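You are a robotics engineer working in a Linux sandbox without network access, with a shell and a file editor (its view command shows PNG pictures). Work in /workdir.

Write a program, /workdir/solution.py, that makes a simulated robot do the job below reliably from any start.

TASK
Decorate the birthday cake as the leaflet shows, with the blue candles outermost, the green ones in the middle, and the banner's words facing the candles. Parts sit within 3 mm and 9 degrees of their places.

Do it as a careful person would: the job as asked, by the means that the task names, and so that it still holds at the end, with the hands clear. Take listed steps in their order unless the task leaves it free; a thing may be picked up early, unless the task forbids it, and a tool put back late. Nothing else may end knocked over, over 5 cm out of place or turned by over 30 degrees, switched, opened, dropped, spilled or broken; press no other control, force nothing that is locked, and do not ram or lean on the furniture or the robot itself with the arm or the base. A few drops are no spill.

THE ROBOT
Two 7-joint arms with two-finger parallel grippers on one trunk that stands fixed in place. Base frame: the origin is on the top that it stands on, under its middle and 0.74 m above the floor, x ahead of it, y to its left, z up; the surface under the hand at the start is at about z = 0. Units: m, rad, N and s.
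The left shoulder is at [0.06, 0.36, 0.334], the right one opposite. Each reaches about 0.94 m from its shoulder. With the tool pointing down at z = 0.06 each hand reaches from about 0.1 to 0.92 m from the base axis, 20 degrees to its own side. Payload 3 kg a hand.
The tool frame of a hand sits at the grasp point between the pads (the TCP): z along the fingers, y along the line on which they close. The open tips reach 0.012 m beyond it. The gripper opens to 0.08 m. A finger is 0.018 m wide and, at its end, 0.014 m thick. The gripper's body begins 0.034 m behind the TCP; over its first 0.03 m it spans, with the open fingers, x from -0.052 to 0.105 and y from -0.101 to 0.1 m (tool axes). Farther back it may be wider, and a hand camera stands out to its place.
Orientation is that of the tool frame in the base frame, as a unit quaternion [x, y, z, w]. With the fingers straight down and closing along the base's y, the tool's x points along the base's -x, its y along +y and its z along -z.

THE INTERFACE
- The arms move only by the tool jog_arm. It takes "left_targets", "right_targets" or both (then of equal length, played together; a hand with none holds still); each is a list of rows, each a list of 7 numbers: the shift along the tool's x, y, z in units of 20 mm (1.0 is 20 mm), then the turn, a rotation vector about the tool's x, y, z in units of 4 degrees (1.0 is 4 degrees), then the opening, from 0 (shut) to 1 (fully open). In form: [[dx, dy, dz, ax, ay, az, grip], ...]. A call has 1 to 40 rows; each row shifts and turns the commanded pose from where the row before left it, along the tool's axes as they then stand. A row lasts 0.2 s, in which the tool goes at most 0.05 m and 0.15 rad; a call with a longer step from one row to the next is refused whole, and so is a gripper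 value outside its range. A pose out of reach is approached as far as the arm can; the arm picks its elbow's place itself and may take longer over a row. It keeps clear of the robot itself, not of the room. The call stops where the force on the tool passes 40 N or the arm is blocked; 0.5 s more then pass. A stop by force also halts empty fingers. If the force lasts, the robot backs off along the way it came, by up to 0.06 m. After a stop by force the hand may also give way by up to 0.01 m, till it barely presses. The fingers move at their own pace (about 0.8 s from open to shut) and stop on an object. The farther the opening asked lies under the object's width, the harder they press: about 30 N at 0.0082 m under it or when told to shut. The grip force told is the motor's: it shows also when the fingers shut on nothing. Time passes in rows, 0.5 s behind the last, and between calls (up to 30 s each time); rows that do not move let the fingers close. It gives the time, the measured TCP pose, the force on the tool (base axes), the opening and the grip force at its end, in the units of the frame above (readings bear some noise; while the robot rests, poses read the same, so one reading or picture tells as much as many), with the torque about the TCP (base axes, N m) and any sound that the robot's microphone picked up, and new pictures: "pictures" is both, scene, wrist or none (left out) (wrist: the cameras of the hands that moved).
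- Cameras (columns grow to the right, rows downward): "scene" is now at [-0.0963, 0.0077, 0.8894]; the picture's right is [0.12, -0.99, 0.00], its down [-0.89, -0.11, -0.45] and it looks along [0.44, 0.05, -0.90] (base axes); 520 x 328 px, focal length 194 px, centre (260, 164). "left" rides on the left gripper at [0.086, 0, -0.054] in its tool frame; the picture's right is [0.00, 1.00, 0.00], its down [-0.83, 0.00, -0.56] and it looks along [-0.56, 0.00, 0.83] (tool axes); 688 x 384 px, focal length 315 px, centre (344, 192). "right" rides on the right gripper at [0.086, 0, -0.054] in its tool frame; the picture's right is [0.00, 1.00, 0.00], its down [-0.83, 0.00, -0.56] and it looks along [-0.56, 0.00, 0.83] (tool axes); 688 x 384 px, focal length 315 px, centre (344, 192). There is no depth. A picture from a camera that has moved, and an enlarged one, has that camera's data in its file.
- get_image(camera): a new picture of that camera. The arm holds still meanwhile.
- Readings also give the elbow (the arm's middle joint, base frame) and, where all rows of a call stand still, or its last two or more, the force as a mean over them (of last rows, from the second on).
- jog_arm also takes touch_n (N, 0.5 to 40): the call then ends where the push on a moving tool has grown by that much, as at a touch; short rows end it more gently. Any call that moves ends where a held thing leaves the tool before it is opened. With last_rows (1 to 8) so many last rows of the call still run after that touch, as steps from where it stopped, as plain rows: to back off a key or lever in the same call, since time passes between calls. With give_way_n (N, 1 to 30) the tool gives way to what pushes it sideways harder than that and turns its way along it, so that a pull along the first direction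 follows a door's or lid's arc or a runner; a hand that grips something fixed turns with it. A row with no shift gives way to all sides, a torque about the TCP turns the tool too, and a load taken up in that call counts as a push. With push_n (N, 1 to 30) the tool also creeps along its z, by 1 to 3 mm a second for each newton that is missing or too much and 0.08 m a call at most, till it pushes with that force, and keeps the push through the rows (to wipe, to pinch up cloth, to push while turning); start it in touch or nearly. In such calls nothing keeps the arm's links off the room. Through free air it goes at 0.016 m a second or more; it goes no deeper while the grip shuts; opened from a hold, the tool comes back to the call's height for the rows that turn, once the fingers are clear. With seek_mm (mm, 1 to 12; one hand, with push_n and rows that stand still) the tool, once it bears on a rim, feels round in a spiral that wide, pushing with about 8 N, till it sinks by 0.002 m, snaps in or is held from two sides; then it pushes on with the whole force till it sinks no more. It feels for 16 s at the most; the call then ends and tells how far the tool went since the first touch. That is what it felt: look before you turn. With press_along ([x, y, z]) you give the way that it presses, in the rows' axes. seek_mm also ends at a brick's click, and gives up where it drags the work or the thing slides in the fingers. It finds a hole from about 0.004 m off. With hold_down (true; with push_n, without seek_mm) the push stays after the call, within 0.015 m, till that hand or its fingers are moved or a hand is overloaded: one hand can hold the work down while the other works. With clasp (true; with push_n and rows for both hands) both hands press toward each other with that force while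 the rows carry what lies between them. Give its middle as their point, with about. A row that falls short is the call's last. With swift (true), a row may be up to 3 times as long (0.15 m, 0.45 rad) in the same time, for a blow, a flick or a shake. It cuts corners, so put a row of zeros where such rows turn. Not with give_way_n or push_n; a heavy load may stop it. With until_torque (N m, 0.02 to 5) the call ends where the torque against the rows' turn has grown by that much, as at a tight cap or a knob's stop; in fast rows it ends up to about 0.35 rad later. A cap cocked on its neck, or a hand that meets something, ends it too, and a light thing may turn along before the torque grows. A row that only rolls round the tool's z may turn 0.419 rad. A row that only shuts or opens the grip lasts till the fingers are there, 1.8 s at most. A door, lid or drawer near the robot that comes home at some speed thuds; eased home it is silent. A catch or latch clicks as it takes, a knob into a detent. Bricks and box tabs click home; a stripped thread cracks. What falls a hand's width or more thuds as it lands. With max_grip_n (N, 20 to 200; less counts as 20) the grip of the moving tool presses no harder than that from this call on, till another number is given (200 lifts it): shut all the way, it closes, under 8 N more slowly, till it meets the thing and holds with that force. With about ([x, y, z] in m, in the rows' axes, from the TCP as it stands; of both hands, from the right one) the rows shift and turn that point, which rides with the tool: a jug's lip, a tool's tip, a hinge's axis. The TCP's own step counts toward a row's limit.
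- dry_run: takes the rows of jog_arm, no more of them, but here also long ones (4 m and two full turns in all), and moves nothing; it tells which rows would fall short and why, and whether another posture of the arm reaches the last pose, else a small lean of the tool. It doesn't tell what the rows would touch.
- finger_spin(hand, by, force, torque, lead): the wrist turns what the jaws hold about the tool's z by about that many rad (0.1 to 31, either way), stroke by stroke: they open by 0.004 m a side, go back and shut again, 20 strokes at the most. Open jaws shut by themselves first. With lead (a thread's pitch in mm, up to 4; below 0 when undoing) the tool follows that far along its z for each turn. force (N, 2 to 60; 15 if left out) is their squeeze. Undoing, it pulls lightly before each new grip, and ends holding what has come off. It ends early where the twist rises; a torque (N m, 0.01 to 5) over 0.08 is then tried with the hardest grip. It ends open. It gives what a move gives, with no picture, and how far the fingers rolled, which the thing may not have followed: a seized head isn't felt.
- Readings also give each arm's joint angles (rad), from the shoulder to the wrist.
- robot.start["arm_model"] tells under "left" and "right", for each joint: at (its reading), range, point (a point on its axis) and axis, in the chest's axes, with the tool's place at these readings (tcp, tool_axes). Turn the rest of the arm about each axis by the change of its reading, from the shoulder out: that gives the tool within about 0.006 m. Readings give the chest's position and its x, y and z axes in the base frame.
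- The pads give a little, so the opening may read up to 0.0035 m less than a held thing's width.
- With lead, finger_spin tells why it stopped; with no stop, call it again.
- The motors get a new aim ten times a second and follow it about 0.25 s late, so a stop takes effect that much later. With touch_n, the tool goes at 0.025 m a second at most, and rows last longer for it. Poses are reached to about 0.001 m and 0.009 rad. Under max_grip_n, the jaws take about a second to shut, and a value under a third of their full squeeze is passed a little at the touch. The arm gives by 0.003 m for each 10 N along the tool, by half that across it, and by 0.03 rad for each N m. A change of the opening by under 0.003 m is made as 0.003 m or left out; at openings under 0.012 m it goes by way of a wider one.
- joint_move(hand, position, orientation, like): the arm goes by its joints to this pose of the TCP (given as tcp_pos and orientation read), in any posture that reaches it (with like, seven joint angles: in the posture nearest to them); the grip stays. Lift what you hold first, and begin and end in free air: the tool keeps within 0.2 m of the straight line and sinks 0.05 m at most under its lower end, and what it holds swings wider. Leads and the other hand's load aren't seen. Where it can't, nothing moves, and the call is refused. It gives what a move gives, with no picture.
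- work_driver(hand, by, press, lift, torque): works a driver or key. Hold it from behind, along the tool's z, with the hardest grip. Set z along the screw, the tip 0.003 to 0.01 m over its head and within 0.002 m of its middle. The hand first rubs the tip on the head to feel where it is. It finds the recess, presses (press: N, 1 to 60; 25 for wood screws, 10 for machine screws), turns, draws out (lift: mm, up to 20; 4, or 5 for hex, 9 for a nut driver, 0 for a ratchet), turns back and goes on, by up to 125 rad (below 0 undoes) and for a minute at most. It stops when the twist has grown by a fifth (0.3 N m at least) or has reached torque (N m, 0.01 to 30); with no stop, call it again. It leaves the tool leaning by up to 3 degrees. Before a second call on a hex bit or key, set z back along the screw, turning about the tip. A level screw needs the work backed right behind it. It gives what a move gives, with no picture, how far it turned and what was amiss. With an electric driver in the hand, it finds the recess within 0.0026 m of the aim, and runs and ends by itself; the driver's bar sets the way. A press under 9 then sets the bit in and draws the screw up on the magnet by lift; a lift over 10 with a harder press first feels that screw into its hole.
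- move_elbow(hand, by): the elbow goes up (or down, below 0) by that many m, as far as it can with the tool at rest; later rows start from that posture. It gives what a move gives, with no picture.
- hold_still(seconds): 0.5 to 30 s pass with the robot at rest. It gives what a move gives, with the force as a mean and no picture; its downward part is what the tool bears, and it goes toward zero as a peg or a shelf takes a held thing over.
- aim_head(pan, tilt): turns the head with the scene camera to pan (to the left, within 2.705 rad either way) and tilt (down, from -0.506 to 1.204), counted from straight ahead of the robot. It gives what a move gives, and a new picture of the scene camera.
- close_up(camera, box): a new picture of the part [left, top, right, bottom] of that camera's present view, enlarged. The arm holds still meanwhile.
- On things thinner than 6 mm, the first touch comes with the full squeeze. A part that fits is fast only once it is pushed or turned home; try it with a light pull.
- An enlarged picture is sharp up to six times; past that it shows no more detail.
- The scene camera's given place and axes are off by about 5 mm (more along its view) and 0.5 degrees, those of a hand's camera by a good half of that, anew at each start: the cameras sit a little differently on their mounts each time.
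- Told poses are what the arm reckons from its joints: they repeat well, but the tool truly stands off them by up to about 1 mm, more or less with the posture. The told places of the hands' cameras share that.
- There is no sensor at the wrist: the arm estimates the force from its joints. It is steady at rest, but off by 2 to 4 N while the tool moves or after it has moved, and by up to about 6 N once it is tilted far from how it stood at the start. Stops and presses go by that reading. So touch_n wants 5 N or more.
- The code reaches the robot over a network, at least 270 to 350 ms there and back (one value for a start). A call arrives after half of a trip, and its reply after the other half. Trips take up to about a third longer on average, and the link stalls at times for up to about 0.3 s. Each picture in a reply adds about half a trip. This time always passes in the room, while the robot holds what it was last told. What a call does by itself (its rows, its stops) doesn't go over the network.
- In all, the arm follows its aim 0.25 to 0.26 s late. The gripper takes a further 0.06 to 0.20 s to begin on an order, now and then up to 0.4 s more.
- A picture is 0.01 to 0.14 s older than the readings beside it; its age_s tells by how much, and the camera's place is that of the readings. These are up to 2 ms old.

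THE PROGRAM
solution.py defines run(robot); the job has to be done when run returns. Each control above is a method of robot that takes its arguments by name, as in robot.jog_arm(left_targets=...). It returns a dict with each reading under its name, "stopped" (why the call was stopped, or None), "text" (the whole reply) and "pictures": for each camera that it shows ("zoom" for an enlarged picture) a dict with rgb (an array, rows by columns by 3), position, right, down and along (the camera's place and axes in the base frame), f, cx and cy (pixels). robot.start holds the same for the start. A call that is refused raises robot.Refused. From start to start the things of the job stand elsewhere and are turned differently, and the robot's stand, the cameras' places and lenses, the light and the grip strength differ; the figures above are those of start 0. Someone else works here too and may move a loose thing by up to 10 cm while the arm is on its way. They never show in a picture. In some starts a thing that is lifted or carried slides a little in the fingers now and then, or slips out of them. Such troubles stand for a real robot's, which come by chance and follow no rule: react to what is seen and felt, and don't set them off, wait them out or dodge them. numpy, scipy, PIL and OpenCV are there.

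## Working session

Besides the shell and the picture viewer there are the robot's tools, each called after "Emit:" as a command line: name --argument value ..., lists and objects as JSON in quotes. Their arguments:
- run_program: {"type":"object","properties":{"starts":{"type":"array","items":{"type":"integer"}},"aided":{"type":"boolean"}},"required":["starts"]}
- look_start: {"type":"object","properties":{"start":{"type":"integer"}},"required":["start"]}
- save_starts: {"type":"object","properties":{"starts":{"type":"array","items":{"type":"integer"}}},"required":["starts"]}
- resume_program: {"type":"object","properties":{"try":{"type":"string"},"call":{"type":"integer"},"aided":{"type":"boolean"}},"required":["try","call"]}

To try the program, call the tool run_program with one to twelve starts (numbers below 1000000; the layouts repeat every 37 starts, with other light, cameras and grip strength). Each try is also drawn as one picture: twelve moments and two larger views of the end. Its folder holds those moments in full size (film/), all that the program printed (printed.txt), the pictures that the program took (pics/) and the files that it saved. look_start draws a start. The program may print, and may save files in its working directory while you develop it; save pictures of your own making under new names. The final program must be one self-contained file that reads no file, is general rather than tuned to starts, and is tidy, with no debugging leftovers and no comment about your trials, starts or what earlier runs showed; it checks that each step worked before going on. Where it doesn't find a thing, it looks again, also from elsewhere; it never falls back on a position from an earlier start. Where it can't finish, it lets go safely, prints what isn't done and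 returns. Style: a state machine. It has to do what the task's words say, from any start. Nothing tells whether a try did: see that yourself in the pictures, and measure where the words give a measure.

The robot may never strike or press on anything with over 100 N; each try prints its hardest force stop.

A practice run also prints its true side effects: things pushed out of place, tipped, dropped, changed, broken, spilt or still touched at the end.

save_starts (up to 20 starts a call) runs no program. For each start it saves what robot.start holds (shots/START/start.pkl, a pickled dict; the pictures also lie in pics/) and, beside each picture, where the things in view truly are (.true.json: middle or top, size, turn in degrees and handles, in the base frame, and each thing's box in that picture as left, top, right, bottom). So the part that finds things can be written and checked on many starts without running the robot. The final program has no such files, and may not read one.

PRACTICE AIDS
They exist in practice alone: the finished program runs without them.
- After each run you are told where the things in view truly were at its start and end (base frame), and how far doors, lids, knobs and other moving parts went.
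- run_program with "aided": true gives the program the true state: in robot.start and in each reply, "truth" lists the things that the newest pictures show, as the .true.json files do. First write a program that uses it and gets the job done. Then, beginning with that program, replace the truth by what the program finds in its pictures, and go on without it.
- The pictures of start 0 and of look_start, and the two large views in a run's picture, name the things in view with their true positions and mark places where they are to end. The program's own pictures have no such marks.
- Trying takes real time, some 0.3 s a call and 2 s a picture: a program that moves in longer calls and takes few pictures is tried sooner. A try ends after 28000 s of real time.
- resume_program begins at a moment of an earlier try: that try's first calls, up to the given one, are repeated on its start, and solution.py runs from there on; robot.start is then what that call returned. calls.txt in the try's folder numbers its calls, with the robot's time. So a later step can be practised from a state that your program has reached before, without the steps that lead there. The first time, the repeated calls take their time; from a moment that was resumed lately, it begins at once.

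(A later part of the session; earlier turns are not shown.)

```bash
cd /workdir; cat src/h_plan.py src/i_crew.py
```

```text
# ---------------------------------------------------------------- choosing holds

STANDOFF = 0.05  # behind a hold, along the tool
RISE = 0.05  # of the entry over the standoff
LIFT = 0.08
HOVER = 5 * MM  # of a part over its seat
PASS_COST = 3.0


@dataclass
class Reach:
    """A way for a hand to come to a part or its seat, with the postures at entry, standoff, hold and lift."""
    hand: str
    hold: Hold
    tool: Pose
    q: np.ndarray
    cost: float


def stations_of(tool):
    standoff = tool.shifted(-STANDOFF * tool.z)
    return [standoff.shifted(RISE * UP), standoff, tool, tool.shifted(LIFT * UP)]


def reaches(space, hand, poses, holds, costs, near, most):
    """The best reach for each of the holds on a part that may count as being at any of the poses."""
    found = []
    for opening in {hold.opening for hold in holds}:
        which, spin = grid([i for i, hold in enumerate(holds) if hold.opening == opening], np.arange(len(poses.p)))
        tools = poses[spin] @ join([hold.tool for hold in holds])[which]
        cost = np.broadcast_to(costs, (len(poses.p), len(holds)))[spin, which]
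        found += [Reach(hand, holds[which[p.index]], tools[p.index], p.q, p.cost)
                  for p in postures(space, hand, stations_of(tools), opening, cost, near, which, most=most)]
    return sorted(found, key=lambda reach: reach.cost)


def pinches(space, hand, part, near, rng, count=700):
    """Reaches that nip a lying part from above, whichever way it lies: good enough to drag it."""
    points, centre = part.pose.to_world(part.shape.balls[:, :3]), part.pose.at(*part.shape.centroid)
    found = []
    for width in (0.024, 0.036, 0.05, 0.07):
        opening = Hold(Pose(), width, 0.0).opening
        yaw, lean, roll, along, across = rng.uniform(-1, 1, (5, count)) * [[np.pi], [0.9], [0.12], [0.006], [0.5]]
        axes = turn(UP, yaw) @ turn(EY, lean) @ turn(EX, roll) @ TOOL_DOWN
        across *= width - 0.02
        tools = Pose(centre, axes) @ Pose(np.stack([along, across, np.full(count, -PAD_MIDDLE)], -1))
        lowest = tools.to_world(hand_points(opening))[..., 2].min(-1)
        tools = tools.shifted((points[:, 2].min() + 2 * MM - lowest)[:, None] * UP)
        local, core = tools.to_local(points), tools.to_local(centre[None])[:, 0]
        play = np.min([hand_distance(local + back * UP, opening).min(-1) for back in (0, 0.012, 0.025)], axis=0)
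        fits = (play > 2.5 * MM) & (np.abs(core[:, 0]) < 6 * MM) & (core[:, 2] < 11 * MM)
        cost = 2 * np.abs(tools.y @ part.pose.z) + lean ** 2 + 40 * np.abs(across) + 100 * np.abs(core[:, 0])
        stations = [*stations_of(tools)[:3], stations_of(tools)[1]]
        for p in postures(space, hand, stations, opening, np.where(fits, cost, np.inf), near, most=1):
            found.append(Reach(hand, Hold(part.pose.inverse() @ tools[p.index], width, 0.0, False),
                               tools[p.index], p.q, p.cost))
    return found


def cramping(space, spots):
    """How much stands in the way of a hand that comes down on the spots."""
    rings = np.concatenate([radius * heading(circle(12)) + rise * UP
                            for radius, rise in ((0.025, 0.015), (0.045, 0.025), (0.07, 0.045), (0.11, 0.05))])
    return 12 * (space.distance(spots[:, None] + rings) < 0.012).mean(-1)


def rake_stroke(table, space, hand, load, part, rng, count=4000):
    """Postures and tool poses with which a held stick sweeps a part into the open, or None."""
    centre = part.pose.at(*part.shape.centroid)
    bearing, slope, spin = rng.uniform(-np.pi, np.pi, (3, count))
    lean, lead, push = rng.uniform((0, 0.012, 0.035), (1.1, 0.04, 0.08), (count, 3)).T[..., None]
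    way, axis = heading(bearing), np.cos(lean) * UP + np.sin(lean) * heading(slope)
    spot = np.array([*centre[:2], part.corners[:, 2].min()])
    tips = spot - lead * way + 0.01 * UP - 0.005 * axis / np.cos(lean)
    start = Pose(tips, swing(UP, axis) @ turn(UP, spin)) @ load.hold.tool
    stroke = [start.shifted(share * (lead + push) * way) for share in (0, 0.25, 0.5, 0.75, 1)]
    path = [start.shifted(LIFT * UP), *stroke, stroke[-1].shifted(0.035 * UP)]
    cost = sum(cramping(space, spot + share * push * way) for share in (0.4, 1))
    cost += np.abs(dot(axis, way)) - lean[:, 0] + 30 * lead[:, 0]
    stick = moved_balls(load.hold.tool.inverse(), load.part.shape.balls)[::2, :3]
    for tools, touched in zip(path, [[]] * 2 + [[part]] * 5):
        live = np.nonzero(np.isfinite(cost))[0]
        gaps = table.space([load.part, *touched]).distance(tools[live].to_world(stick)).min(-1, initial=1)
        cost[live[gaps < 1.5 * MM]] = np.inf
    for posture in postures(space, hand, path, load.hold.opening, cost, least=3 * MM, most=1):
        return posture.q, [tools[posture.index] for tools in stroke]
    return None


def seating_cost(kind, hold):
    """Upright holds are better, and so are those from which the hand's camera sees past the part to its seat."""
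    view = View(hold.tool @ CAMERA_MOUNT, FOCAL_LENGTH, PICTURE_SIZE / 2)
    points = np.concatenate([kind.tips, kind.tips - 0.012 * UP])
    fingers = Thing(hand_shape(round(hold.width, 3), 6), hold.tool)
    seen = view.contains(view.project(points), 15) & ~fingers.hides(points, view.pose.p, MM)
    steep = np.clip((32 * DEG - angle_between(view.pose.p, UP)) / (10 * DEG), 0, 1)
    return hold.cost + 0.3 * angle_between(hold.tool.z, -UP) ** 2 + max(steep, 2 - 2 * seen.mean())


def seat_reaches(table, space, hand, seat, holds, drop, whims=0.0):
    """The best reach for each of the holds at which a part is let go so far above its seat."""
    marks = table.marks(seat)
    poses = table.seat_pose(seat, marks) @ seat.kind.spins
    hovering = poses.shifted((seat.sink + HOVER) * UP)[:, None] @ join([hold.tool for hold in holds])
    eyes = (hovering @ CAMERA_MOUNT).p.reshape(-1, 3)
    screens = table.screens(marks + table.spare_parts(seat.kind, seat.colour))
    seen = np.mean([in_sight(screens, eyes, mouth + 3 * MM * UP, 2 * MM) for mouth in mouths_of(marks)], axis=0)
    costs = [seating_cost(seat.kind, hold) for hold in holds] + 1.5 * (1 - seen).reshape(-1, len(holds))
    return reaches(space, hand, poses.shifted(drop * UP), holds, costs + whims, None, len(holds))


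def can_pass(kind, first, second):
    """A rough test whether two hands find room on the part with these holds."""
    others = kind.spins @ second.tool
    apart = norm(others.at(0, 0, PAD_MIDDLE) - first.tool.at(0, 0, PAD_MIDDLE)) > 0.02
    return (apart & (angle_between(others.z, first.tool.z) > 85 * DEG)).any()


def onward_costs(table, space, seat):
    """For each hand and hold, what it costs to seat the part from there, with up to two passes."""
    kind, holds = seat.kind, seat.kind.holds
    costs = {hand: np.full(len(holds), np.inf) for hand in HANDS}
    for hand in HANDS:
        for reach in seat_reaches(table, space, hand, seat, holds, kind.drop):
            costs[hand][holds.index(reach.hold)] = reach.cost
    passes = np.array([[PASS_COST + a.cost if can_pass(kind, a, b) else np.inf for b in holds] for a in holds])
    for _ in range(2):
        costs = {hand: np.minimum(costs[hand], (passes + costs[OTHER[hand]]).min(1)) for hand in HANDS}
    return costs


def pass_stations(tool):
    return [tool.shifted(-back * tool.z) for back in (0.075, 0.03, 0)]


def pass_plans(space, giver, held, part, onward, rng, count=5000):
    """Yields ways to pass the part on: the giver's reach and the taker's, the best first."""
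    taker, kind = OTHER[giver], part.kind
    which, spin = grid(np.nonzero(np.isfinite(onward))[0], np.arange(kind.turns))
    if not len(which):
        return
    takes = held.tool.inverse() @ kind.spins[spin] @ join([hold.tool for hold in kind.holds])[which]
    gaps = np.zeros(len(which))
    for opening in {hold.opening for hold in kind.holds}:
        alike = np.array([kind.holds[i].opening == opening for i in which])
        if alike.any():
            gaps[alike] = hand_gaps(takes[alike], opening, held.opening)
    pair_costs = np.where(gaps > 1.5 * MM, onward[which] + 1.5 * np.maximum(1 - gaps / 0.005, 0), np.inf)
    pair_costs += np.maximum(angle_between(takes.z, -UP) - 60 * DEG, 0)
    if np.isinf(pair_costs.min()):
        return
    chances = np.exp(pair_costs.min() - pair_costs)
    pair = rng.choice(len(which), count, p=chances / chances.sum())
    across = unit(-SIDE[giver] * EY + 0.35 * rng.normal(size=(count, 3)))
    axes = turn(across, rng.uniform(-np.pi, np.pi, count)) @ swing(unit(UP - takes.z[pair]), across)
    gives = Pose(rng.uniform((0.25, -0.2, 0.18), (0.55, 0.2, 0.4), (count, 3)), axes)
    tools = gives @ takes[pair]
    sights = [unit(gives.p - pose.at(*CAMERA_MOUNT.p)) for pose in (gives, tools)]
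    costs = pair_costs[pair] + least_strain(taker, tools) + 3 * gives.p[:, 2] + dot(*sights) ** 2
    costs[space.distance(gives.p) < 0.06] = np.inf
    backs = gives.shifted(-STANDOFF * gives.z)
    for give in postures(space, giver, [gives, backs], held.opening, costs, least=0.02, most=40):
        hold, tool = kind.holds[which[pair[give.index]]], tools[[give.index]]
        stations = pass_stations(tool)
        if sweep_clearance(space, stations, hold.opening)[0] < 0.02:
            continue
        shared = space.with_arm(giver, give.q[0], held.opening)
        for take in postures(shared, taker, stations, hold.opening):
            yield (Reach(giver, held, gives[give.index], give.q, give.cost),
                   Reach(taker, hold, tool[0], take.q, onward[which[pair[give.index]]]))


def hand_gaps(tools, opening, other_opening):
    """Between a hand that comes to the tool poses and another hand at the origin."""
    gaps = np.zeros(len(tools.p))
    facing = tools.z[:, 2] < 0.1
    tools = tools[facing]
    gaps[facing] = np.min([np.minimum(hand_distance(at.to_world(hand_points(opening)), other_opening).min(-1),
                                      hand_distance(at.to_local(hand_points(other_opening)), opening).min(-1))
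                           for at in (tools, tools.shifted(-0.015 * tools.z))], axis=0)
    return gaps


# ---------------------------------------------------------------- the two arms at the table

GRIP_FORCE = 20
TOUCH_FORCE = 5
BUMP_FORCE = 9
BASE_ROOMS = [(*shoulder[:2], 0.103, 0.14) for shoulder in SHOULDER.values()]  # that the robot keeps its hands out of


@dataclass
class Load:
    """A part in a hand."""
    hand: str
    part: Part
    hold: Hold


class Crew(Body):
    """Moves the arms among the things on the table, and takes pictures with what is known to stand in the way."""

    def __init__(self, robot, table, rng):
        super().__init__(robot)
        self.table, self.rng = table, rng
        self.load = None

    def holds_part(self, hand):
        return self.load is not None and self.load.hand == hand

    def carried(self):
        """The held part, at its present pose."""
        self.load.part.pose = self.tool[self.load.hand] @ self.load.hold.tool.inverse()
        return self.load.part

    def note_grasp(self, pose):
        """Takes a measured pose of the held part as its place in the fingers."""
        self.load.hold = Hold(pose.inverse() @ self.tool[self.load.hand], self.load.hold.width, 0.0)
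        self.carried()

    def check_load(self):
        if self.load and self.opening[self.load.hand] < max(self.load.hold.width - 5 * MM, MM):
            part, self.load = self.carried(), None
            raise Lost(part, "has slipped out of the fingers")

    def jog(self, hand, *targets, **options):
        stopped = super().jog(hand, *targets, **options)
        self.check_load()
        return stopped

    def joint_move(self, hand, q, splits=3):
        try:
            return super().joint_move(hand, q, splits)
        finally:
            self.check_load()

    def load_balls(self, hand):
        if not self.holds_part(hand):
            return NO_BALLS
        return moved_balls(self.load.hold.tool.inverse(), self.load.part.shape.balls)

    def fixed_space(self, without=()):
        space = self.table.space([*without, self.load.part] if self.load else without)
        return replace(space, drums=space.drums + BASE_ROOMS, refused=self.refused[-3:])

    def space_beside(self, hand, stations=None, space=None):
        """The free space with this hand's arm in it, where it is or at the stations."""
        space = space or self.fixed_space()
        for q in [self.q[hand]] if stations is None else stations:
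            space = space.with_arm(hand, q, self.opening[hand], self.load_balls(hand))
        return space

    def try_travel(self, hand, goal):
        """Goes to the posture if there is a way past the other arm as it stands. Returns its success."""
        spaces = self.fixed_space(), self.space_beside(OTHER[hand], space=open_space())
        route = find_route(spaces, hand, self.q[hand], goal, self.opening[hand], self.load_balls(hand), self.rng)
        return route and all(self.joint_move(hand, piece) for q in route for piece in pieces(hand, self.q[hand], q))

    def travel(self, hand, stations):
        """Goes to the first of the postures; the other arm first makes way for all of them."""
        other = OTHER[hand]
        for attempt in range(4):
            if attempt:
                self.make_way(other, [self.q[hand], *stations])
            if attempt == 3:
                self.make_way(hand)
            space = self.space_beside(other, space=open_space())
            gap = space.gaps(hand, stations, self.opening[hand], self.load_balls(hand))[:2].min()
            if gap > (0.0 if attempt else 0.03) and self.try_travel(hand, stations[0]):
                return
        raise Trouble(f"the {hand} arm finds no way")

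    def make_way(self, hand, stations=None):
        """Takes the arm up and out to its own side, clear of the other arm at the stations."""
        count, side = 300, SIDE[hand]
        spots = self.rng.uniform((0.15, 0.2, 0.4), (0.55, 0.7, 0.65), (count, 3))
        tools = Pose(spots * (1, side, 1), rotation(self.rng.normal(size=(count, 3)) * (0.3, 0.3, 0.8)) @ TOOL_DOWN)
        space = self.space_beside(OTHER[hand], stations)
        cost = 4 * norm(spots - (0.4, 0.55, 0.5))
        for posture in postures(space, hand, [tools], self.opening[hand], cost, self.q[hand], least=0.035, most=4):
            if self.try_travel(hand, posture.q[0]):
                return True
        return False

    def steer(self, hand, *targets, **options):
        """Like jog, but allows for how far the tool stands off its commanded pose."""
        offset = self.tool[hand].inverse() @ self.aim[hand]
        return self.jog(hand, *(target @ offset for target in targets), **options)

    def arm_screens(self, hand, q):
        return [Thing(hand_shape(round(self.opening[hand], 3)), tool_pose(hand, q)),
                Balls(with_radius(arm_balls(hand, q), ARM_BALLS[:, 4]))]

    def shoot(self, hand, points=None, margin=0.008):
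        """A picture, or a close-up of the points."""
        view = self.picture(hand) if points is None else self.close_up(hand, points, margin)
        if self.load:
            self.carried()
        fingers = Thing(hand_shape(round(self.opening[hand], 3), 6), self.tool[hand])
        view.in_way = [fingers, *self.arm_screens(OTHER[hand], self.q[OTHER[hand]])]
        view.screens = self.table.screens()
        view.doubt = 0.3 * MM + 0.004 * (view.pose.p[2] if points is None else norm(np.mean(points, 0) - view.pose.p))
        return view

    def eyes_round(self, target, distances, elevations, count=900):
        """Random places for a camera round the target."""
        rise, distance = self.rng.uniform(*elevations, count)[:, None] * DEG, self.rng.uniform(*distances, count)
        directions = np.cos(rise) * heading(self.rng.uniform(-np.pi, np.pi, count)) + np.sin(rise) * UP
        return target + distance[:, None] * directions

    def lookouts(self, hand, space, points, eyes, screens, cost=0.0, most=4):
        """Postures from which the hand's camera has the points in sight."""
        tools = view_poses(points.mean(0), eyes, self.rng)
        local = (tools @ CAMERA_MOUNT).to_local(points)
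        framed = (np.abs(local[..., :2] / local[..., 2:] + (0, 0.13)) < (0.95, 0.42)).all(-1)
        hidden = 1 - np.mean(framed.T & [in_sight(screens, eyes, point, 1.5 * MM) for point in points], axis=0)
        cost = np.where(hidden < 0.5, cost + 6 * hidden, np.inf)
        return postures(space, hand, [tools], self.opening[hand], cost, self.q[hand], least=0.025, most=most)

    def look_at(self, points, eyes, cost=0.0, without=()):
        """Brings whichever free hand does it best to one of the eyes, and returns that hand."""
        space, screens = self.fixed_space(), self.table.screens(without)
        found = [(posture, hand) for hand in HANDS if not self.holds_part(hand)
                 for posture in self.lookouts(hand, space, points, eyes, screens, cost, 2)]
        for posture, hand in sorted(found, key=lambda pair: pair[0].cost):
            try:
                self.travel(hand, posture.q)
            except Trouble as trouble:
                print(trouble)
                continue
            if not in_sight(self.arm_screens(OTHER[hand], self.q[OTHER[hand]]), points, self.camera(hand).p, 0.02).all():
                self.make_way(OTHER[hand])
            return hand
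        raise Trouble("no camera gets a view")


class Gauge:
    """Views of a seat from the working hand's camera and from the free hand's, which is moved about for it."""

    def __init__(self, crew, seat, reach):
        self.crew, self.seat, self.reach, self.observer = crew, seat, reach, OTHER[reach.hand]
        self.marks, self.found = crew.table.marks(seat), []
        self.latest = {}  # the last view of each camera, from which the next one takes its offset

    @property
    def mouths(self):
        return mouths_of(self.marks)

    def move_observer(self, tool, part, others):
        """To where the seat shows beside the working hand at this tool pose, from another side than the others."""
        crew, reach, mouths, is_hole = self.crew, self.reach, self.mouths, not self.seat.on
        points = np.concatenate([mouths + rise * UP for rise in (0.002, 0.008, 0.018 if is_hole else -0.006)])
        screens = crew.table.screens([part, *self.marks]) + crew.arm_screens(reach.hand, reach.q[2])[1:]
        screens.append(Thing(hand_shape(round(crew.opening[reach.hand], 3)), tool))
        eyes = crew.eyes_round(mouths.mean(0), (0.15, 0.42), (17, 58) if is_hole else (8, 45), 2000)
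        sights = mouths.mean(0) - eyes
        cost = 5 * np.max([dot(unit(sights), unit(mouths.mean(0) - other)) ** 2 for other in others], axis=0)
        cost += 4 * norm(sights) + 2 * (unit(sights)[:, 2] + (0.5 if is_hole else 0.35)) ** 2
        cost += 8 * ~in_sight(screens, eyes, points[0], 2.5 * MM)
        space = crew.space_beside(reach.hand, reach.q[1:])
        self.latest.pop(self.observer, None)
        for attempt in range(2):
            if attempt:
                crew.make_way(self.observer, reach.q[1:])
            for posture in crew.lookouts(self.observer, space, points, eyes, screens, cost, 4):
                if crew.try_travel(self.observer, posture.q[0]):
                    return
        raise Trouble(f"the {self.observer} camera gets no view of the seat")

    def view(self, hand, points):
        view, earlier = self.crew.shoot(hand, points), self.latest.get(hand)
        if earlier and earlier.offset.any():
            view.shift(earlier.offset, 0.4 * MM)
        self.latest[hand] = view
        return view

    def register(self, views):
        """Finds the seat's marks, and shifts the views till they agree on them. Tells which show which mark."""
        shown = []
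        for mark in self.marks:
            shift, tilt = (0.3 * MM, 0.4 * DEG) if mark in self.found else (2.5 * MM, 1.5 * DEG)
            turns = [tilt * mark.pose.x, tilt * mark.pose.y] if self.seat.on else []
            freedom = Freedom(mouths_of([mark])[0], [shift * EX, shift * EY, 0.4 * shift * UP], turns)
            clear = [view.without(mark, self.crew.table.base_of(self.seat)) for view in views]
            fit = fit_pose(mark.shape, mark.pose, freedom, clear, self.crew.rng, 2500)
            shown.append(fit.borne_out(20 if self.seat.on else 8))
            if shown[-1].any():
                mark.pose = fit.pose
                self.found.append(mark)
            for view, pixels in compress(zip(views, fit.shifts), shown[-1]):
                view.shift(-view.pose.R[:, :2] @ pixels / view.scale_at(mark.middle), 0.08 * MM)
        for view in views:
            if not view.offset.any():
                view.doubt = 2 * MM
        return np.array(shown)

    def spread(self, views, shown):
        """The sine of the widest angle between views that show a mark, for the mark that is worst off."""
        sights = unit(np.array([view.pose.p for view in views]) - self.mouths.mean(0))
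        sines = norm(np.cross(sights[:, None], sights))
        return min(sines[np.ix_(good, good)].max(initial=0) for good in shown)
```

```bash
cd /workdir; sed -n 1,290p src/j_job.py
```

```text
# ---------------------------------------------------------------- the state machine

OVERHEAD = np.array([[0, 1, 0], [1, 0, 0], [0, 0, -1.0]])  # a camera that looks straight down
MOST_SURVEYS = 5
MOST_FAILURES = 14
MOST_DRAGS = 40
MOST_REVIEWS = 3
MOST_STROKES = 24


class Job:
    """Each state does one step, checks it, and returns the next state."""

    def __init__(self, robot):
        self.rng = np.random.default_rng(0)
        self.table = Table(self.rng)
        self.crew = Crew(robot, self.table, self.rng)
        self.seat = self.part = self.reach = self.onward = self.gauge = self.drop = self.hunt = None
        self.choice = []  # the parts that would do for the seat
        self.ignored = []  # the parts that the fingers may touch
        self.calibrated = set()
        self.surveys = self.plans = self.passes = self.drags = self.strokes = self.alarms = self.reviews = 0

    def work(self):
        state = self.prepare
        while state:
            state = self.step(state)

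    def step(self, state):
        try:
            return state()
        except Lost as loss:
            print(loss)
            self.forget(loss.part)
        except Trouble as trouble:
            print(trouble)
        return self.recover

    def forget(self, part):
        """The part has to be found anew."""
        self.table.parts.remove(part)
        self.hunt = Search(self.table, part.middle)

    # ------------------------------------------------------------ looking round

    def prepare(self):
        for hand in HANDS:
            self.crew.jog(hand, self.crew.aim[hand].shifted(max(0.44 - self.crew.aim[hand].p[2], 0) * UP))
        return self.survey

    def overhead_view(self, hand, y):
        crew, count = self.crew, 200
        spots = (0.33, y, 0.57) + self.rng.normal(size=(count, 3)) * 0.012 * min(self.surveys, 4)
        spin = self.rng.normal(size=(count, 3)) * DEG * (2, 3, 3) - 4 * DEG * EY
        tools = Pose(spots, rotation(spin) @ OVERHEAD) @ CAMERA_MOUNT.inverse()
        found = postures(crew.fixed_space(), hand, [tools], crew.opening[hand], 0.0, crew.q[hand], least=0.02, most=1)
        if not found:
            raise Trouble("there is no view from above")
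        crew.travel(hand, found[0].q)
        if hand not in self.calibrated and not crew.holds_part(hand):
            crew.jog(hand, opening=FULL_OPENING)
            if calibrate_camera(crew, hand, self.rng):
                self.calibrated.add(hand)
        view = crew.shoot(hand)
        view.cast = crew.cast[hand] = np.median(view.chroma, axis=(0, 1))
        view.screens = []
        return view

    def survey(self):
        """Finds the cake, the stands, the leaflets and the loose parts."""
        table, crew = self.table, self.crew
        self.surveys += 1
        views = [self.overhead_view("right", -0.4), self.overhead_view("left", 0.0)]
        centre = table.find_cake(views)
        if centre is None:
            raise Trouble("the cake is not to be seen")
        top = crew.shoot("left" if centre[1] > -0.2 else "right", centre + CAKE_TOP * UP + 0.09 * heading(circle(12)))
        top.screens, top.doubt = [], 0.5 * MM
        if not table.fit_cake(centre, [top]):
            raise Trouble("the holes in the cake are not to be made out")
        views.append(self.overhead_view("left", 0.36))
        table.find_boards(views)
        table.find_leaflets(views)
        if not (table.stand and table.leaflets):
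            raise Trouble("the candle stand or the leaflet is not to be seen")
        if not self.hunt:
            table.find_walls(views)
            table.find_clutter(views)
            table.read_candle_colours(crew.shoot("right", table.stand.corners, 0.02).without(*table.parts))
            self.hunt = Search(table, min([*table.boards, table.cake], key=lambda t: t.shape is not BOARD_SHAPE).pose.p)
        self.gather("left", views[-1])
        return self.carry if crew.load else self.choose

    def gather(self, hand, view):
        """Takes a closer look at whatever might be a missing part, and notes those that are."""
        table = self.table
        for kind, colour in table.missing():
            for spot in sorted(table.stray_spots(view, colour), key=lambda spot: norm(spot - self.hunt.middle))[:10]:
                if (kind, colour) not in table.missing():
                    break
                close = self.crew.shoot(hand, [spot], 0.012 + 1.2 * kind.shape.radius)
                fit = table.fit_loose(kind, spot, [close])
                part = Part(kind.shape, fit.pose, kind, colour, views=[close])
                is_new = all(norm(part.middle - known.middle) > 0.009 for known in table.parts)
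                if is_new and fit.quality > SURE_FIT and colour_share(part, colour, close) > 0.25:
                    table.parts.append(part)
        view.screens = table.screens()
        self.hunt.note(view)

    def search(self):
        """Looks for missing parts at places that no view has shown yet."""
        crew, points = self.crew, self.hunt.next_points()
        if points is None:
            self.hunt = Search(self.table, self.hunt.middle)
            raise Trouble("a part is not to be found")
        hand = crew.look_at(points, crew.eyes_round(points.mean(0), (0.3, 0.5), (50, 90)))
        self.gather(hand, crew.shoot(hand))
        return self.carry if crew.load else self.choose

    # ------------------------------------------------------------ fetching a part

    def choose(self):
        """Takes the next seat in the leaflet's order."""
        table = self.table
        open_seats = [seat for seat in table.seats if not seat.part and seat.failures < MOST_FAILURES
                      and all(under.part for under in seat.on)]
        if not open_seats:
            return self.review
        self.seat, self.plans, self.passes = open_seats[0], 0, 0
        spare = table.spare_parts(self.seat.kind, self.seat.colour)
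        if not spare or (table.missing() and self.hunt.looks < 3):
            return self.search
        self.choice = [part for part in spare if table.is_on_cake(part)] or spare
        sticks = [part for kind in STICKS for part in table.parts if part.kind is kind and part.base is table.stand]
        if all(part.is_stuck for part in self.choice) and sticks and self.strokes < MOST_STROKES:
            self.strokes += 1
            self.choice = [min(sticks, key=lambda part: part.failures)]
            self.seat = table.home_of(self.choice[0])
        self.onward = onward_costs(table, self.crew.fixed_space(self.choice), self.seat)
        return self.plan

    def best_reach(self, part, ignored, onward=None):
        """The best way for either hand to take the part, or None. Without onward costs a pinch will do."""
        space, holds, found = self.crew.fixed_space(ignored), part.kind.holds, []
        costs = [hold.cost + self.rng.uniform(0, 0.7) * part.failures for hold in holds]
        for hand, near in self.crew.q.items():
            if onward:
                found += reaches(space, hand, part.pose @ part.kind.spins, holds, costs + onward[hand], near, 1)
            else:
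                found += pinches(space, hand, part, near, self.rng)
        return min(found, key=lambda reach: reach.cost, default=None)

    def plan(self):
        """Chooses the part, the hand and the hold. If no part offers a firm hold, one is to be dragged."""
        self.plans += 1
        choice = sorted(self.choice, key=lambda part: (part.failures, part is not self.part))
        loose = [part for part in choice if not part.base]
        ways = [(part, [part], self.onward) for part in choice if part.base or part.failures % 4 < 3]
        if self.drags < MOST_DRAGS:
            ways += [(part, [part, *nudged], None) for nudged in ([], self.table.loose_parts) for part in loose]
        for self.part, self.ignored, onward in ways if self.plans < 6 else ():
            self.reach = self.best_reach(self.part, self.ignored, onward)
            if self.reach:
                return self.approach
        for part in loose:
            part.is_stuck = True
        raise Trouble(f"no hand gets at the {self.seat.kind.name}")

    def approach(self):
        """Comes to the part in two steps, measuring it anew before each."""
        part, reach, crew, table = self.part, self.reach, self.crew, self.table
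        hand, relative = reach.hand, part.pose.inverse() @ reach.tool
        crew.travel(hand, reach.q)
        crew.jog(hand, opening=reach.hold.opening)
        wide = crew.shoot(hand)
        for thing in (table.cake, table.stand, *table.boards):
            if norm(thing.pose.p - part.pose.p) < 0.19 and thing.shape is not RACK_SHAPE:
                if self.alarms < 2 and table.has_moved(thing, wide):
                    return self.start_over
                if thing is not table.cake:
                    table.refit_board(thing, [wide])
        views = []
        for station in (1, 2):
            view = crew.shoot(hand, part.corners)
            if view.outline_length(part) > LEAST_OUTLINE:
                views.append(view)
                self.measure_part(views)
            if part.colour != self.seat.colour:
                return self.choose
            tool = part.pose @ relative
            distance, angle = tool.gap_to(reach.tool)
            gap = sweep_clearance(crew.fixed_space(self.ignored), stations_of(join([tool]))[1:3], reach.hold.opening)[0]
            if distance > 0.012 or angle > 15 * DEG or gap < -0.5 * MM:
                part.views += views[-1:]
                return self.plan
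            if station == 1:
                crew.steer(hand, stations_of(tool)[1])
        self.grip(hand, tool, reach.hold)
        width = reach.hold.width if reach.hold.firm else crew.opening[hand]
        crew.load = Load(hand, part, Hold(part.pose.inverse() @ crew.tool[hand], width, 0.0))
        if not reach.hold.firm:
            return self.drag
        axis = part.pose.z if part.base else UP
        part.base, part.views = None, []
        crew.steer(hand, crew.tool[hand].shifted(0.025 * axis), crew.tool[hand].shifted(LIFT * UP), speed=0.06)
        return self.carry

    def measure_part(self, views):
        """Finds the part again, where it stands or lies."""
        part, kind = self.part, self.part.kind
        views = [view.without(part) for view in views]
        if part.base:
            spin = 25 * DEG if kind is STAR else None
            freedom = part_freedom(kind, part.pose, 2 * MM, 0.5 * MM, 1.5 * DEG, spin, part.pose.p)
        else:
            part.pose = self.table.grounded(part.shape, part.pose, (part.views + views)[-2:][0])
            freedom = self.table.loose_freedom(kind, part.pose, 2.5 * MM, 5 * DEG)
        earlier = [view.without(part) for view in part.views[-2:]]
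        fit = fit_pose(part.shape, part.pose, freedom, views + earlier, self.rng, 2000)
        if not part.base and (min(fit.support[:len(views)]) < 0.8 or kind.oddness(fit.pose) > 3):
            fit = self.table.fit_loose(kind, part.pose.at(*part.shape.centroid), views + earlier, [fit])
        if fit.support[len(views) - 1] < 0.4:
            if part.base and part.failures < 3:
                raise Trouble(f"the {kind.name} is not to be made out")
            raise Lost(part, "is no longer there")
        part.pose = fit.pose
        if kind is CANDLE:
            part.colour = max(CANDLE_SPOTS.values(), key=lambda colour: colour_share(part, colour, views[0]))

    def grip(self, hand, tool, hold):
        """Goes in to the tool pose and shuts the fingers; backs out again if that fails."""
        crew, start = self.crew, self.crew.tool[hand]
        crew.steer(hand, tool, speed=0.025, touch_n=BUMP_FORCE)
        if norm(crew.tool[hand].p - tool.p) < 5 * MM:
            crew.jog(hand, opening=0, max_grip_n=GRIP_FORCE)
            if max(hold.firm * hold.width - 5 * MM, MM) < crew.opening[hand] < hold.width + 3.5 * MM:
                return
        found = crew.opening[hand]
        crew.jog(hand, opening=max(hold.opening, found + 0.006))
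        crew.steer(hand, start, speed=0.08)
        self.part.views = self.part.views[-1:]
        raise Trouble(f"the {hand} hand did not get hold of the {self.part.kind.name}")

    def drag(self):
        """Drags the nipped part to a place where there is room to take it."""
        crew, table, hand, count = self.crew, self.table, self.reach.hand, 1500
        tool, space, opening = crew.tool[hand], crew.fixed_space(self.ignored), self.reach.hold.opening
        shifts = self.rng.uniform(0.03, 0.18, (count, 1)) * heading(self.rng.uniform(-np.pi, np.pi, count))
        yaws, rises = self.rng.normal(size=count) * 0.4, self.rng.choice([3 * MM, 0.04, LIFT], (count, 1))
        path = [Pose(tool.p + share * shifts + rises * UP, turn(UP, share * yaws) @ tool.R)
                for share in (0, 0.15, 0.3, 0.5, 0.75, 1)]
        spots = self.part.middle + shifts
        spots[:, 2] = table.ground(spots)
        end = Pose((tool.p + shifts) + (spots[:, 2:] - table.ground(self.part.middle[None])) * UP, path[-1].R)
        cost = cramping(crew.fixed_space([self.part]), spots) + 4 * norm(shifts) + 20 * rises[:, 0] + 60 * spots[:, 2]
        for tools in path[1:]:
            gap = replace(space, low=space.low - UP).distance((tools @ crew.load.hold.tool.inverse()).at(*self.part.shape.middle))
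            cost += 100 * np.maximum(self.part.shape.radius - gap, 0)
        cost[(spots[:, 0] < 0.18) | (end.p[:, 2] > path[-1].p[:, 2])] = np.inf
        stations, space = [*path[1:], end, end.shifted(LIFT * UP)], crew.space_beside(OTHER[hand], space=space)
        for posture in postures(space, hand, stations, opening, cost, crew.q[hand], most=1):
            crew.steer(hand, *(tools[posture.index] for tools in (*path, end.shifted(MM * UP))), speed=0.025,
                       touch_n=BUMP_FORCE)
        self.drags += 1
        return self.let_go(opening)

    def let_go(self, opening):
        """Leaves the held part on the table, and looks how it has come to lie."""
        crew = self.crew
        hand, part, crew.load = crew.load.hand, crew.carried(), None
        self.forget(part)
        crew.jog(hand, opening=opening)
        crew.steer(hand, crew.tool[hand].shifted(LIFT * UP), speed=0.08)
        self.gather(hand, crew.shoot(hand))
        return self.choose

    def stuck_part(self):
        """A loose part that no fingers get at, or None."""
        others = [part for part in self.table.loose_parts if part is not self.part]
        for part in others:
            if part.is_stuck is None:
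                part.is_stuck = not self.best_reach(part, others)
            if part.is_stuck:
                return part
        return None

    def rake(self):
        """Sweeps a part out of its corner with the stick that is in the hand."""
```

```bash
cd /workdir; sed -n 291,560p src/j_job.py
```

```text
        crew, part, hand = self.crew, self.stuck_part(), self.crew.load.hand
        self.strokes += 1
        stroke = rake_stroke(self.table, crew.fixed_space([part]), hand, crew.load, part, self.rng)
        if not stroke:
            self.strokes += 3
            return self.hand_over
        stations, sweep = stroke
        crew.travel(hand, stations)
        crew.steer(hand, *sweep, speed=0.025, touch_n=BUMP_FORCE)
        self.forget(part)
        crew.steer(hand, crew.tool[hand].shifted(0.035 * UP), speed=0.1)
        self.gather(hand, crew.shoot(hand))
        return self.carry

    def measure_held(self, views):
        """Finds how the part sits in the fingers."""
        crew, part = self.crew, self.crew.carried()
        tool, views = crew.tool[crew.load.hand], [view.without(part) for view in views]
        wobble = (5 if part.kind is ROSE else 2) * DEG
        for slide in (1, 4):
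            freedom = Freedom(tool.at(0, 0, PAD_MIDDLE), 1.5 * MM * tool.R.T * [[slide], [0.7], [slide]],
                              [wobble * tool.x, 4 * DEG * slide * tool.y, wobble * tool.z])
            fit = fit_pose(part.shape, part.pose, freedom, views, self.rng, 1200 * slide)
            if fit.quality > (SURE_FIT if slide == 1 else 0.4):
                crew.note_grasp(fit.pose)
                return fit
        crew.jog(crew.load.hand)
        raise Trouble(f"the {part.kind.name} is not to be made out in the fingers")

    def carry(self):
        """Decides whether this hand seats the part or passes it on, or first rakes with it."""
        crew, table, kind = self.crew, self.table, self.part.kind
        hand = crew.load.hand
        view = crew.shoot(hand, crew.carried().corners)
        if view.outline_length(self.part) > LEAST_OUTLINE:
            self.measure_held([view])
        if kind in STICKS and self.strokes < MOST_STROKES:
            if table.missing() and self.hunt.looks < 3:
                return self.search
            if self.stuck_part():
                return self.rake
        whims = self.rng.uniform(0, 0.5, (kind.turns, 1)) * self.seat.failures
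        for self.drop in kind.drop + self.seat.sink * np.array([0, 0.1, 0.2]):
            found = seat_reaches(table, crew.fixed_space(), hand, self.seat, [crew.load.hold], self.drop, whims)
            if found and found[0].cost < self.onward[OTHER[hand]].min() + PASS_COST + 1.5:
                self.reach = found[0]
                return self.align
        return self.hand_over

    def hand_over(self):
        """Passes the part to the other hand."""
        crew, part = self.crew, self.part
        self.passes += 1
        if self.passes % 5 == 0:
            raise Trouble(f"no hand finds a hold that brings the {part.kind.name} to its seat")
        giver, taker = crew.load.hand, OTHER[crew.load.hand]
        for give, take in pass_plans(crew.fixed_space(), giver, crew.load.hold, part, self.onward[taker], self.rng):
            crew.jog(taker, opening=take.hold.opening)
            crew.travel(giver, give.q)
            if crew.try_travel(taker, take.q[0]):
                break
        else:
            raise Trouble(f"the {part.kind.name} cannot be passed on")
        relative = (give.tool @ give.hold.tool.inverse()).inverse() @ take.tool
        for station in (1, 2):
            views = [crew.shoot(hand, crew.carried().corners) for hand in (taker, giver)]
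            views[0].doubt, views[1].doubt = 0.3 * MM, 1.2 * MM
            self.measure_held(views)
            tool = part.pose @ relative
            if hand_gaps(crew.tool[giver].inverse() @ join([tool]), take.hold.opening, give.hold.opening)[0] < 0:
                raise Trouble(f"the {part.kind.name} has slid in the fingers")
            if station == 1:
                crew.steer(taker, pass_stations(tool)[1], speed=0.1)
        self.grip(taker, tool, take.hold)
        crew.load = Load(taker, part, Hold(part.pose.inverse() @ crew.tool[taker], take.hold.width, 0.0))
        crew.jog(giver, opening=give.hold.opening)
        crew.steer(giver, crew.tool[giver].shifted(-STANDOFF * crew.tool[giver].z), speed=0.08)
        return self.carry

    # ------------------------------------------------------------ seating it

    def sight(self, least_spread):
        """Measures the held part against its seat; the free hand goes on till both are seen from enough sides."""
        gauge, part = self.gauge, self.crew.carried()
        lower_end = part.pose.to_world(part.shape.corners[part.shape.corners[:, 2] < 0.07])
        points = np.concatenate([lower_end, gauge.mouths, gauge.mouths - (0.02 if self.seat.on else 0) * UP])
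        views = [gauge.view(self.reach.hand, points)]
        for place in range(4):
            if place:
                gauge.move_observer(self.tool_for(self.seat.sink + HOVER), part, [view.pose.p for view in views[1:]])
            views.append(gauge.view(gauge.observer, points))
            shown = gauge.register(views)
            if shown.any(1).all() and gauge.spread(views, shown & self.measure_held(views).borne_out(15)) >= least_spread:
                return
        raise Trouble(f"the seat of {self.seat} is not to be made out")

    def tool_for(self, height):
        """The tool pose at which the held part stands so high above its seat, lined up with it."""
        part, seat = self.crew.carried(), self.table.seat_pose(self.seat, self.gauge.marks)
        if part.kind.is_round:
            axes = swing(part.pose.z, seat.z) @ part.pose.R
        else:
            turned = seat @ part.kind.spins
            axes = turned.R[turned.gap_to(part.pose)[1].argmin()]
        return Pose(seat.p + height * seat.z, axes) @ self.crew.load.hold.tool

    def align(self):
        """Lines the part up just above its seat."""
        crew, table, part, hand = self.crew, self.table, self.part, self.reach.hand
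        gauge = self.gauge = Gauge(crew, self.seat, self.reach)
        crew.travel(hand, self.reach.q[::-1])
        hover = self.tool_for(self.seat.sink + HOVER)
        gauge.move_observer(hover, part, [hover.at(*CAMERA_MOUNT.p)])
        if self.alarms < 2 and any(table.has_moved(table.base_of(self.seat), crew.shoot(hand)) for hand in HANDS):
            return self.start_over
        for attempt in range(5):
            self.sight(0.5 if attempt else 0.0)
            tool = self.tool_for(self.seat.sink + HOVER)
            miss = (tool @ crew.load.hold.tool.inverse()).p - part.pose.p
            if attempt and norm(miss) < 2.5 * MM and tool.gap_to(crew.tool[hand])[1] < 3 * DEG:
                return self.insert
            if crew.steer(hand, *([] if attempt else [tool.shifted(0.015 * UP)]), tool, speed=0.08):
                break
        raise Trouble(f"the {part.kind.name} does not come to rest over its seat")

    def insert(self):
        """Lowers the part gently, and lets go just short of the end."""
        crew, kind, sink, hand = self.crew, self.part.kind, self.seat.sink, self.reach.hand
        for _ in range(3):
            tool = self.tool_for(sink + 2.5 * MM)
            if norm((tool.p - crew.tool[hand].p)[:2]) > 0.25 * MM:
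                crew.steer(hand, tool, speed=0.02)
        above, inside, home = (self.tool_for(height) for height in (sink + 0.02, sink - 4 * MM, self.drop))
        crew.steer(hand, inside, speed=0.005, touch_n=TOUCH_FORCE)
        for _ in range(3):
            if crew.tool[hand].p[2] < inside.p[2] + 2.5 * MM and crew.tool[hand].p[2] > home.p[2] + 1.5 * MM:
                crew.steer(hand, home, speed=0.012, touch_n=TOUCH_FORCE)
        short = crew.tool[hand].p[2] - home.p[2]
        if short > 0.45 * (sink - self.drop):
            crew.steer(hand, above, speed=0.04)
            raise Trouble(f"the {kind.name} does not go in")
        part, opening, crew.load = crew.carried(), crew.load.hold.opening, None
        part.pose, part.base = part.pose.shifted(-(short + self.drop) * UP), self.table.base_of(self.seat)
        crew.jog(hand, opening=opening)
        crew.steer(hand, stations_of(crew.tool[hand])[1], speed=0.08)
        return self.check

    def fit_seated(self, part, views):
        mouth = part.pose.at(0, 0, part.kind.mouth + part.kind.sink)
        freedom = part_freedom(part.kind, part.pose, 0.7 * MM, 3 * MM, 2.5 * DEG, 5 * DEG, mouth)
        return fit_pose(part.shape, part.pose, freedom, [view.without(part) for view in views], self.rng, 2500)

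    def check(self):
        """Makes sure that the part stands in its seat."""
        part, gauge, hand = self.part, self.gauge, self.reach.hand
        points = part.corners[part.corners[:, 2] > part.base.corners[:, 2].max()]
        views = [gauge.view(hand, points)]
        for place in range(3):
            if place:
                gauge.move_observer(self.crew.tool[hand], part, [view.pose.p for view in views[1:]])
            views.append(gauge.view(gauge.observer, points))
            fit = self.fit_seated(part, views)
            if fit.borne_out().sum() > (place < 2):
                break
        else:
            raise Lost(part, "has not stayed in its seat")
        part.pose, seat = fit.pose, self.table.seat_pose(self.seat, gauge.marks)
        if (fit.pose.p - seat.p) @ seat.z > 3.3 * MM or angle_between(fit.pose.z, UP) > 8 * DEG:
            raise Trouble(f"{self.seat} has not gone home")
        self.seat.part, self.alarms = part, 0
        print(f"{self.seat} is in place")
        return self.choose

    def review(self):
        """Looks the cake over. A part that two views do not show where they should has to be found anew."""
        crew, table = self.crew, self.table
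        self.reviews += 1
        misses = {seat: 0 for seat in table.seats if seat.part and self.reviews <= MOST_REVIEWS}
        earlier = [table.cake.middle]
        while misses and len(earlier) < 6:
            parts = [seat.part for seat in misses]
            points = np.array([part.pose.at(0, 0, 0.8 * part.shape.corners[:, 2].max()) for part in parts])
            eyes = crew.eyes_round(points.mean(0), (0.27, 0.4), (25, 55))
            cost = 4 * np.exp(-(norm(eyes[:, None] - np.array(earlier)) / 0.2) ** 2).sum(1)
            stacked = [seat.part for seat in table.seats if any(under in misses for under in seat.on)]
            hand = crew.look_at(points, eyes, cost, parts + stacked)
            view = crew.shoot(hand, np.concatenate([part.corners for part in parts]))
            earlier.append(view.pose.p)
            view.doubt = 1.5 * MM
            for seat in list(misses):
                fit = self.fit_seated(seat.part, [view])
                misses[seat] += fit.seen[0] > LEAST_OUTLINE
                if fit.borne_out().all():
                    del misses[seat]
        gone = [seat for seat in misses if misses[seat] > 1]
        for seat in gone:
            print(f"{seat} has left its seat")
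            self.forget(seat.part)
            seat.part = None
        return self.choose if gone else self.finish

    # ------------------------------------------------------------ trouble, and the end

    def start_over(self):
        print("something has been moved")
        self.alarms += 1
        return self.survey

    def recover(self):
        """Tries again, now and then with a fresh look at the table or a fresh grip."""
        if not self.seat:
            return self.survey if self.surveys < MOST_SURVEYS else self.finish
        self.seat.failures += 1
        if self.part:
            self.part.failures += 1
        if self.seat.failures > MOST_FAILURES + 2:
            return self.finish
        if self.crew.load and (self.seat.failures >= MOST_FAILURES or self.seat.failures % 4 == 0):
            return self.put_down
        if self.seat.failures % 4 == 3:
            return self.survey
        return self.carry if self.crew.load else self.choose

    def put_down(self):
        """Lays the held part on a free place of the table."""
        crew, count = self.crew, 600
        hand, opening, space = crew.load.hand, crew.load.hold.opening, crew.fixed_space()
        balls = crew.load_balls(hand)
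        spin = rotation(self.rng.normal(size=(count, 3)) * (0.4, 0.4, 2))
        tools = Pose(self.rng.uniform((0.2, -0.4, 0), (0.6, 0.4, 0), (count, 3)), spin @ TOOL_DOWN)
        lowest = tools.to_world(balls[:, :3])[..., 2].min(-1)
        tools = tools.shifted((3 * MM - lowest)[:, None] * UP)
        room = replace(space, low=space.low - UP).hand_clearance(tools, opening, balls)
        cost = np.where(room > 0.025, 30 * tools.p[:, 2] + cramping(space, tools.p * (1, 1, 0)), np.inf)
        found = postures(space, hand, [tools.shifted(LIFT * UP), tools], opening, cost, crew.q[hand], most=1)
        if not found:
            raise Trouble("there is no free place on the table")
        crew.travel(hand, found[0].q)
        crew.steer(hand, tools[found[0].index], speed=0.025, touch_n=BUMP_FORCE)
        return self.let_go(opening)

    def finish(self):
        """Lets go of what is held, takes the hands clear and tells what is not done."""
        for _ in range(3):
            if self.crew.load:
                self.step(self.put_down)
        for hand in HANDS:
            self.step(partial(self.crew.make_way, hand))
        for seat in self.table.seats:
            if not seat.part:
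                print(f"not done: {seat}")


def run(robot):
    Job(robot).work()
```

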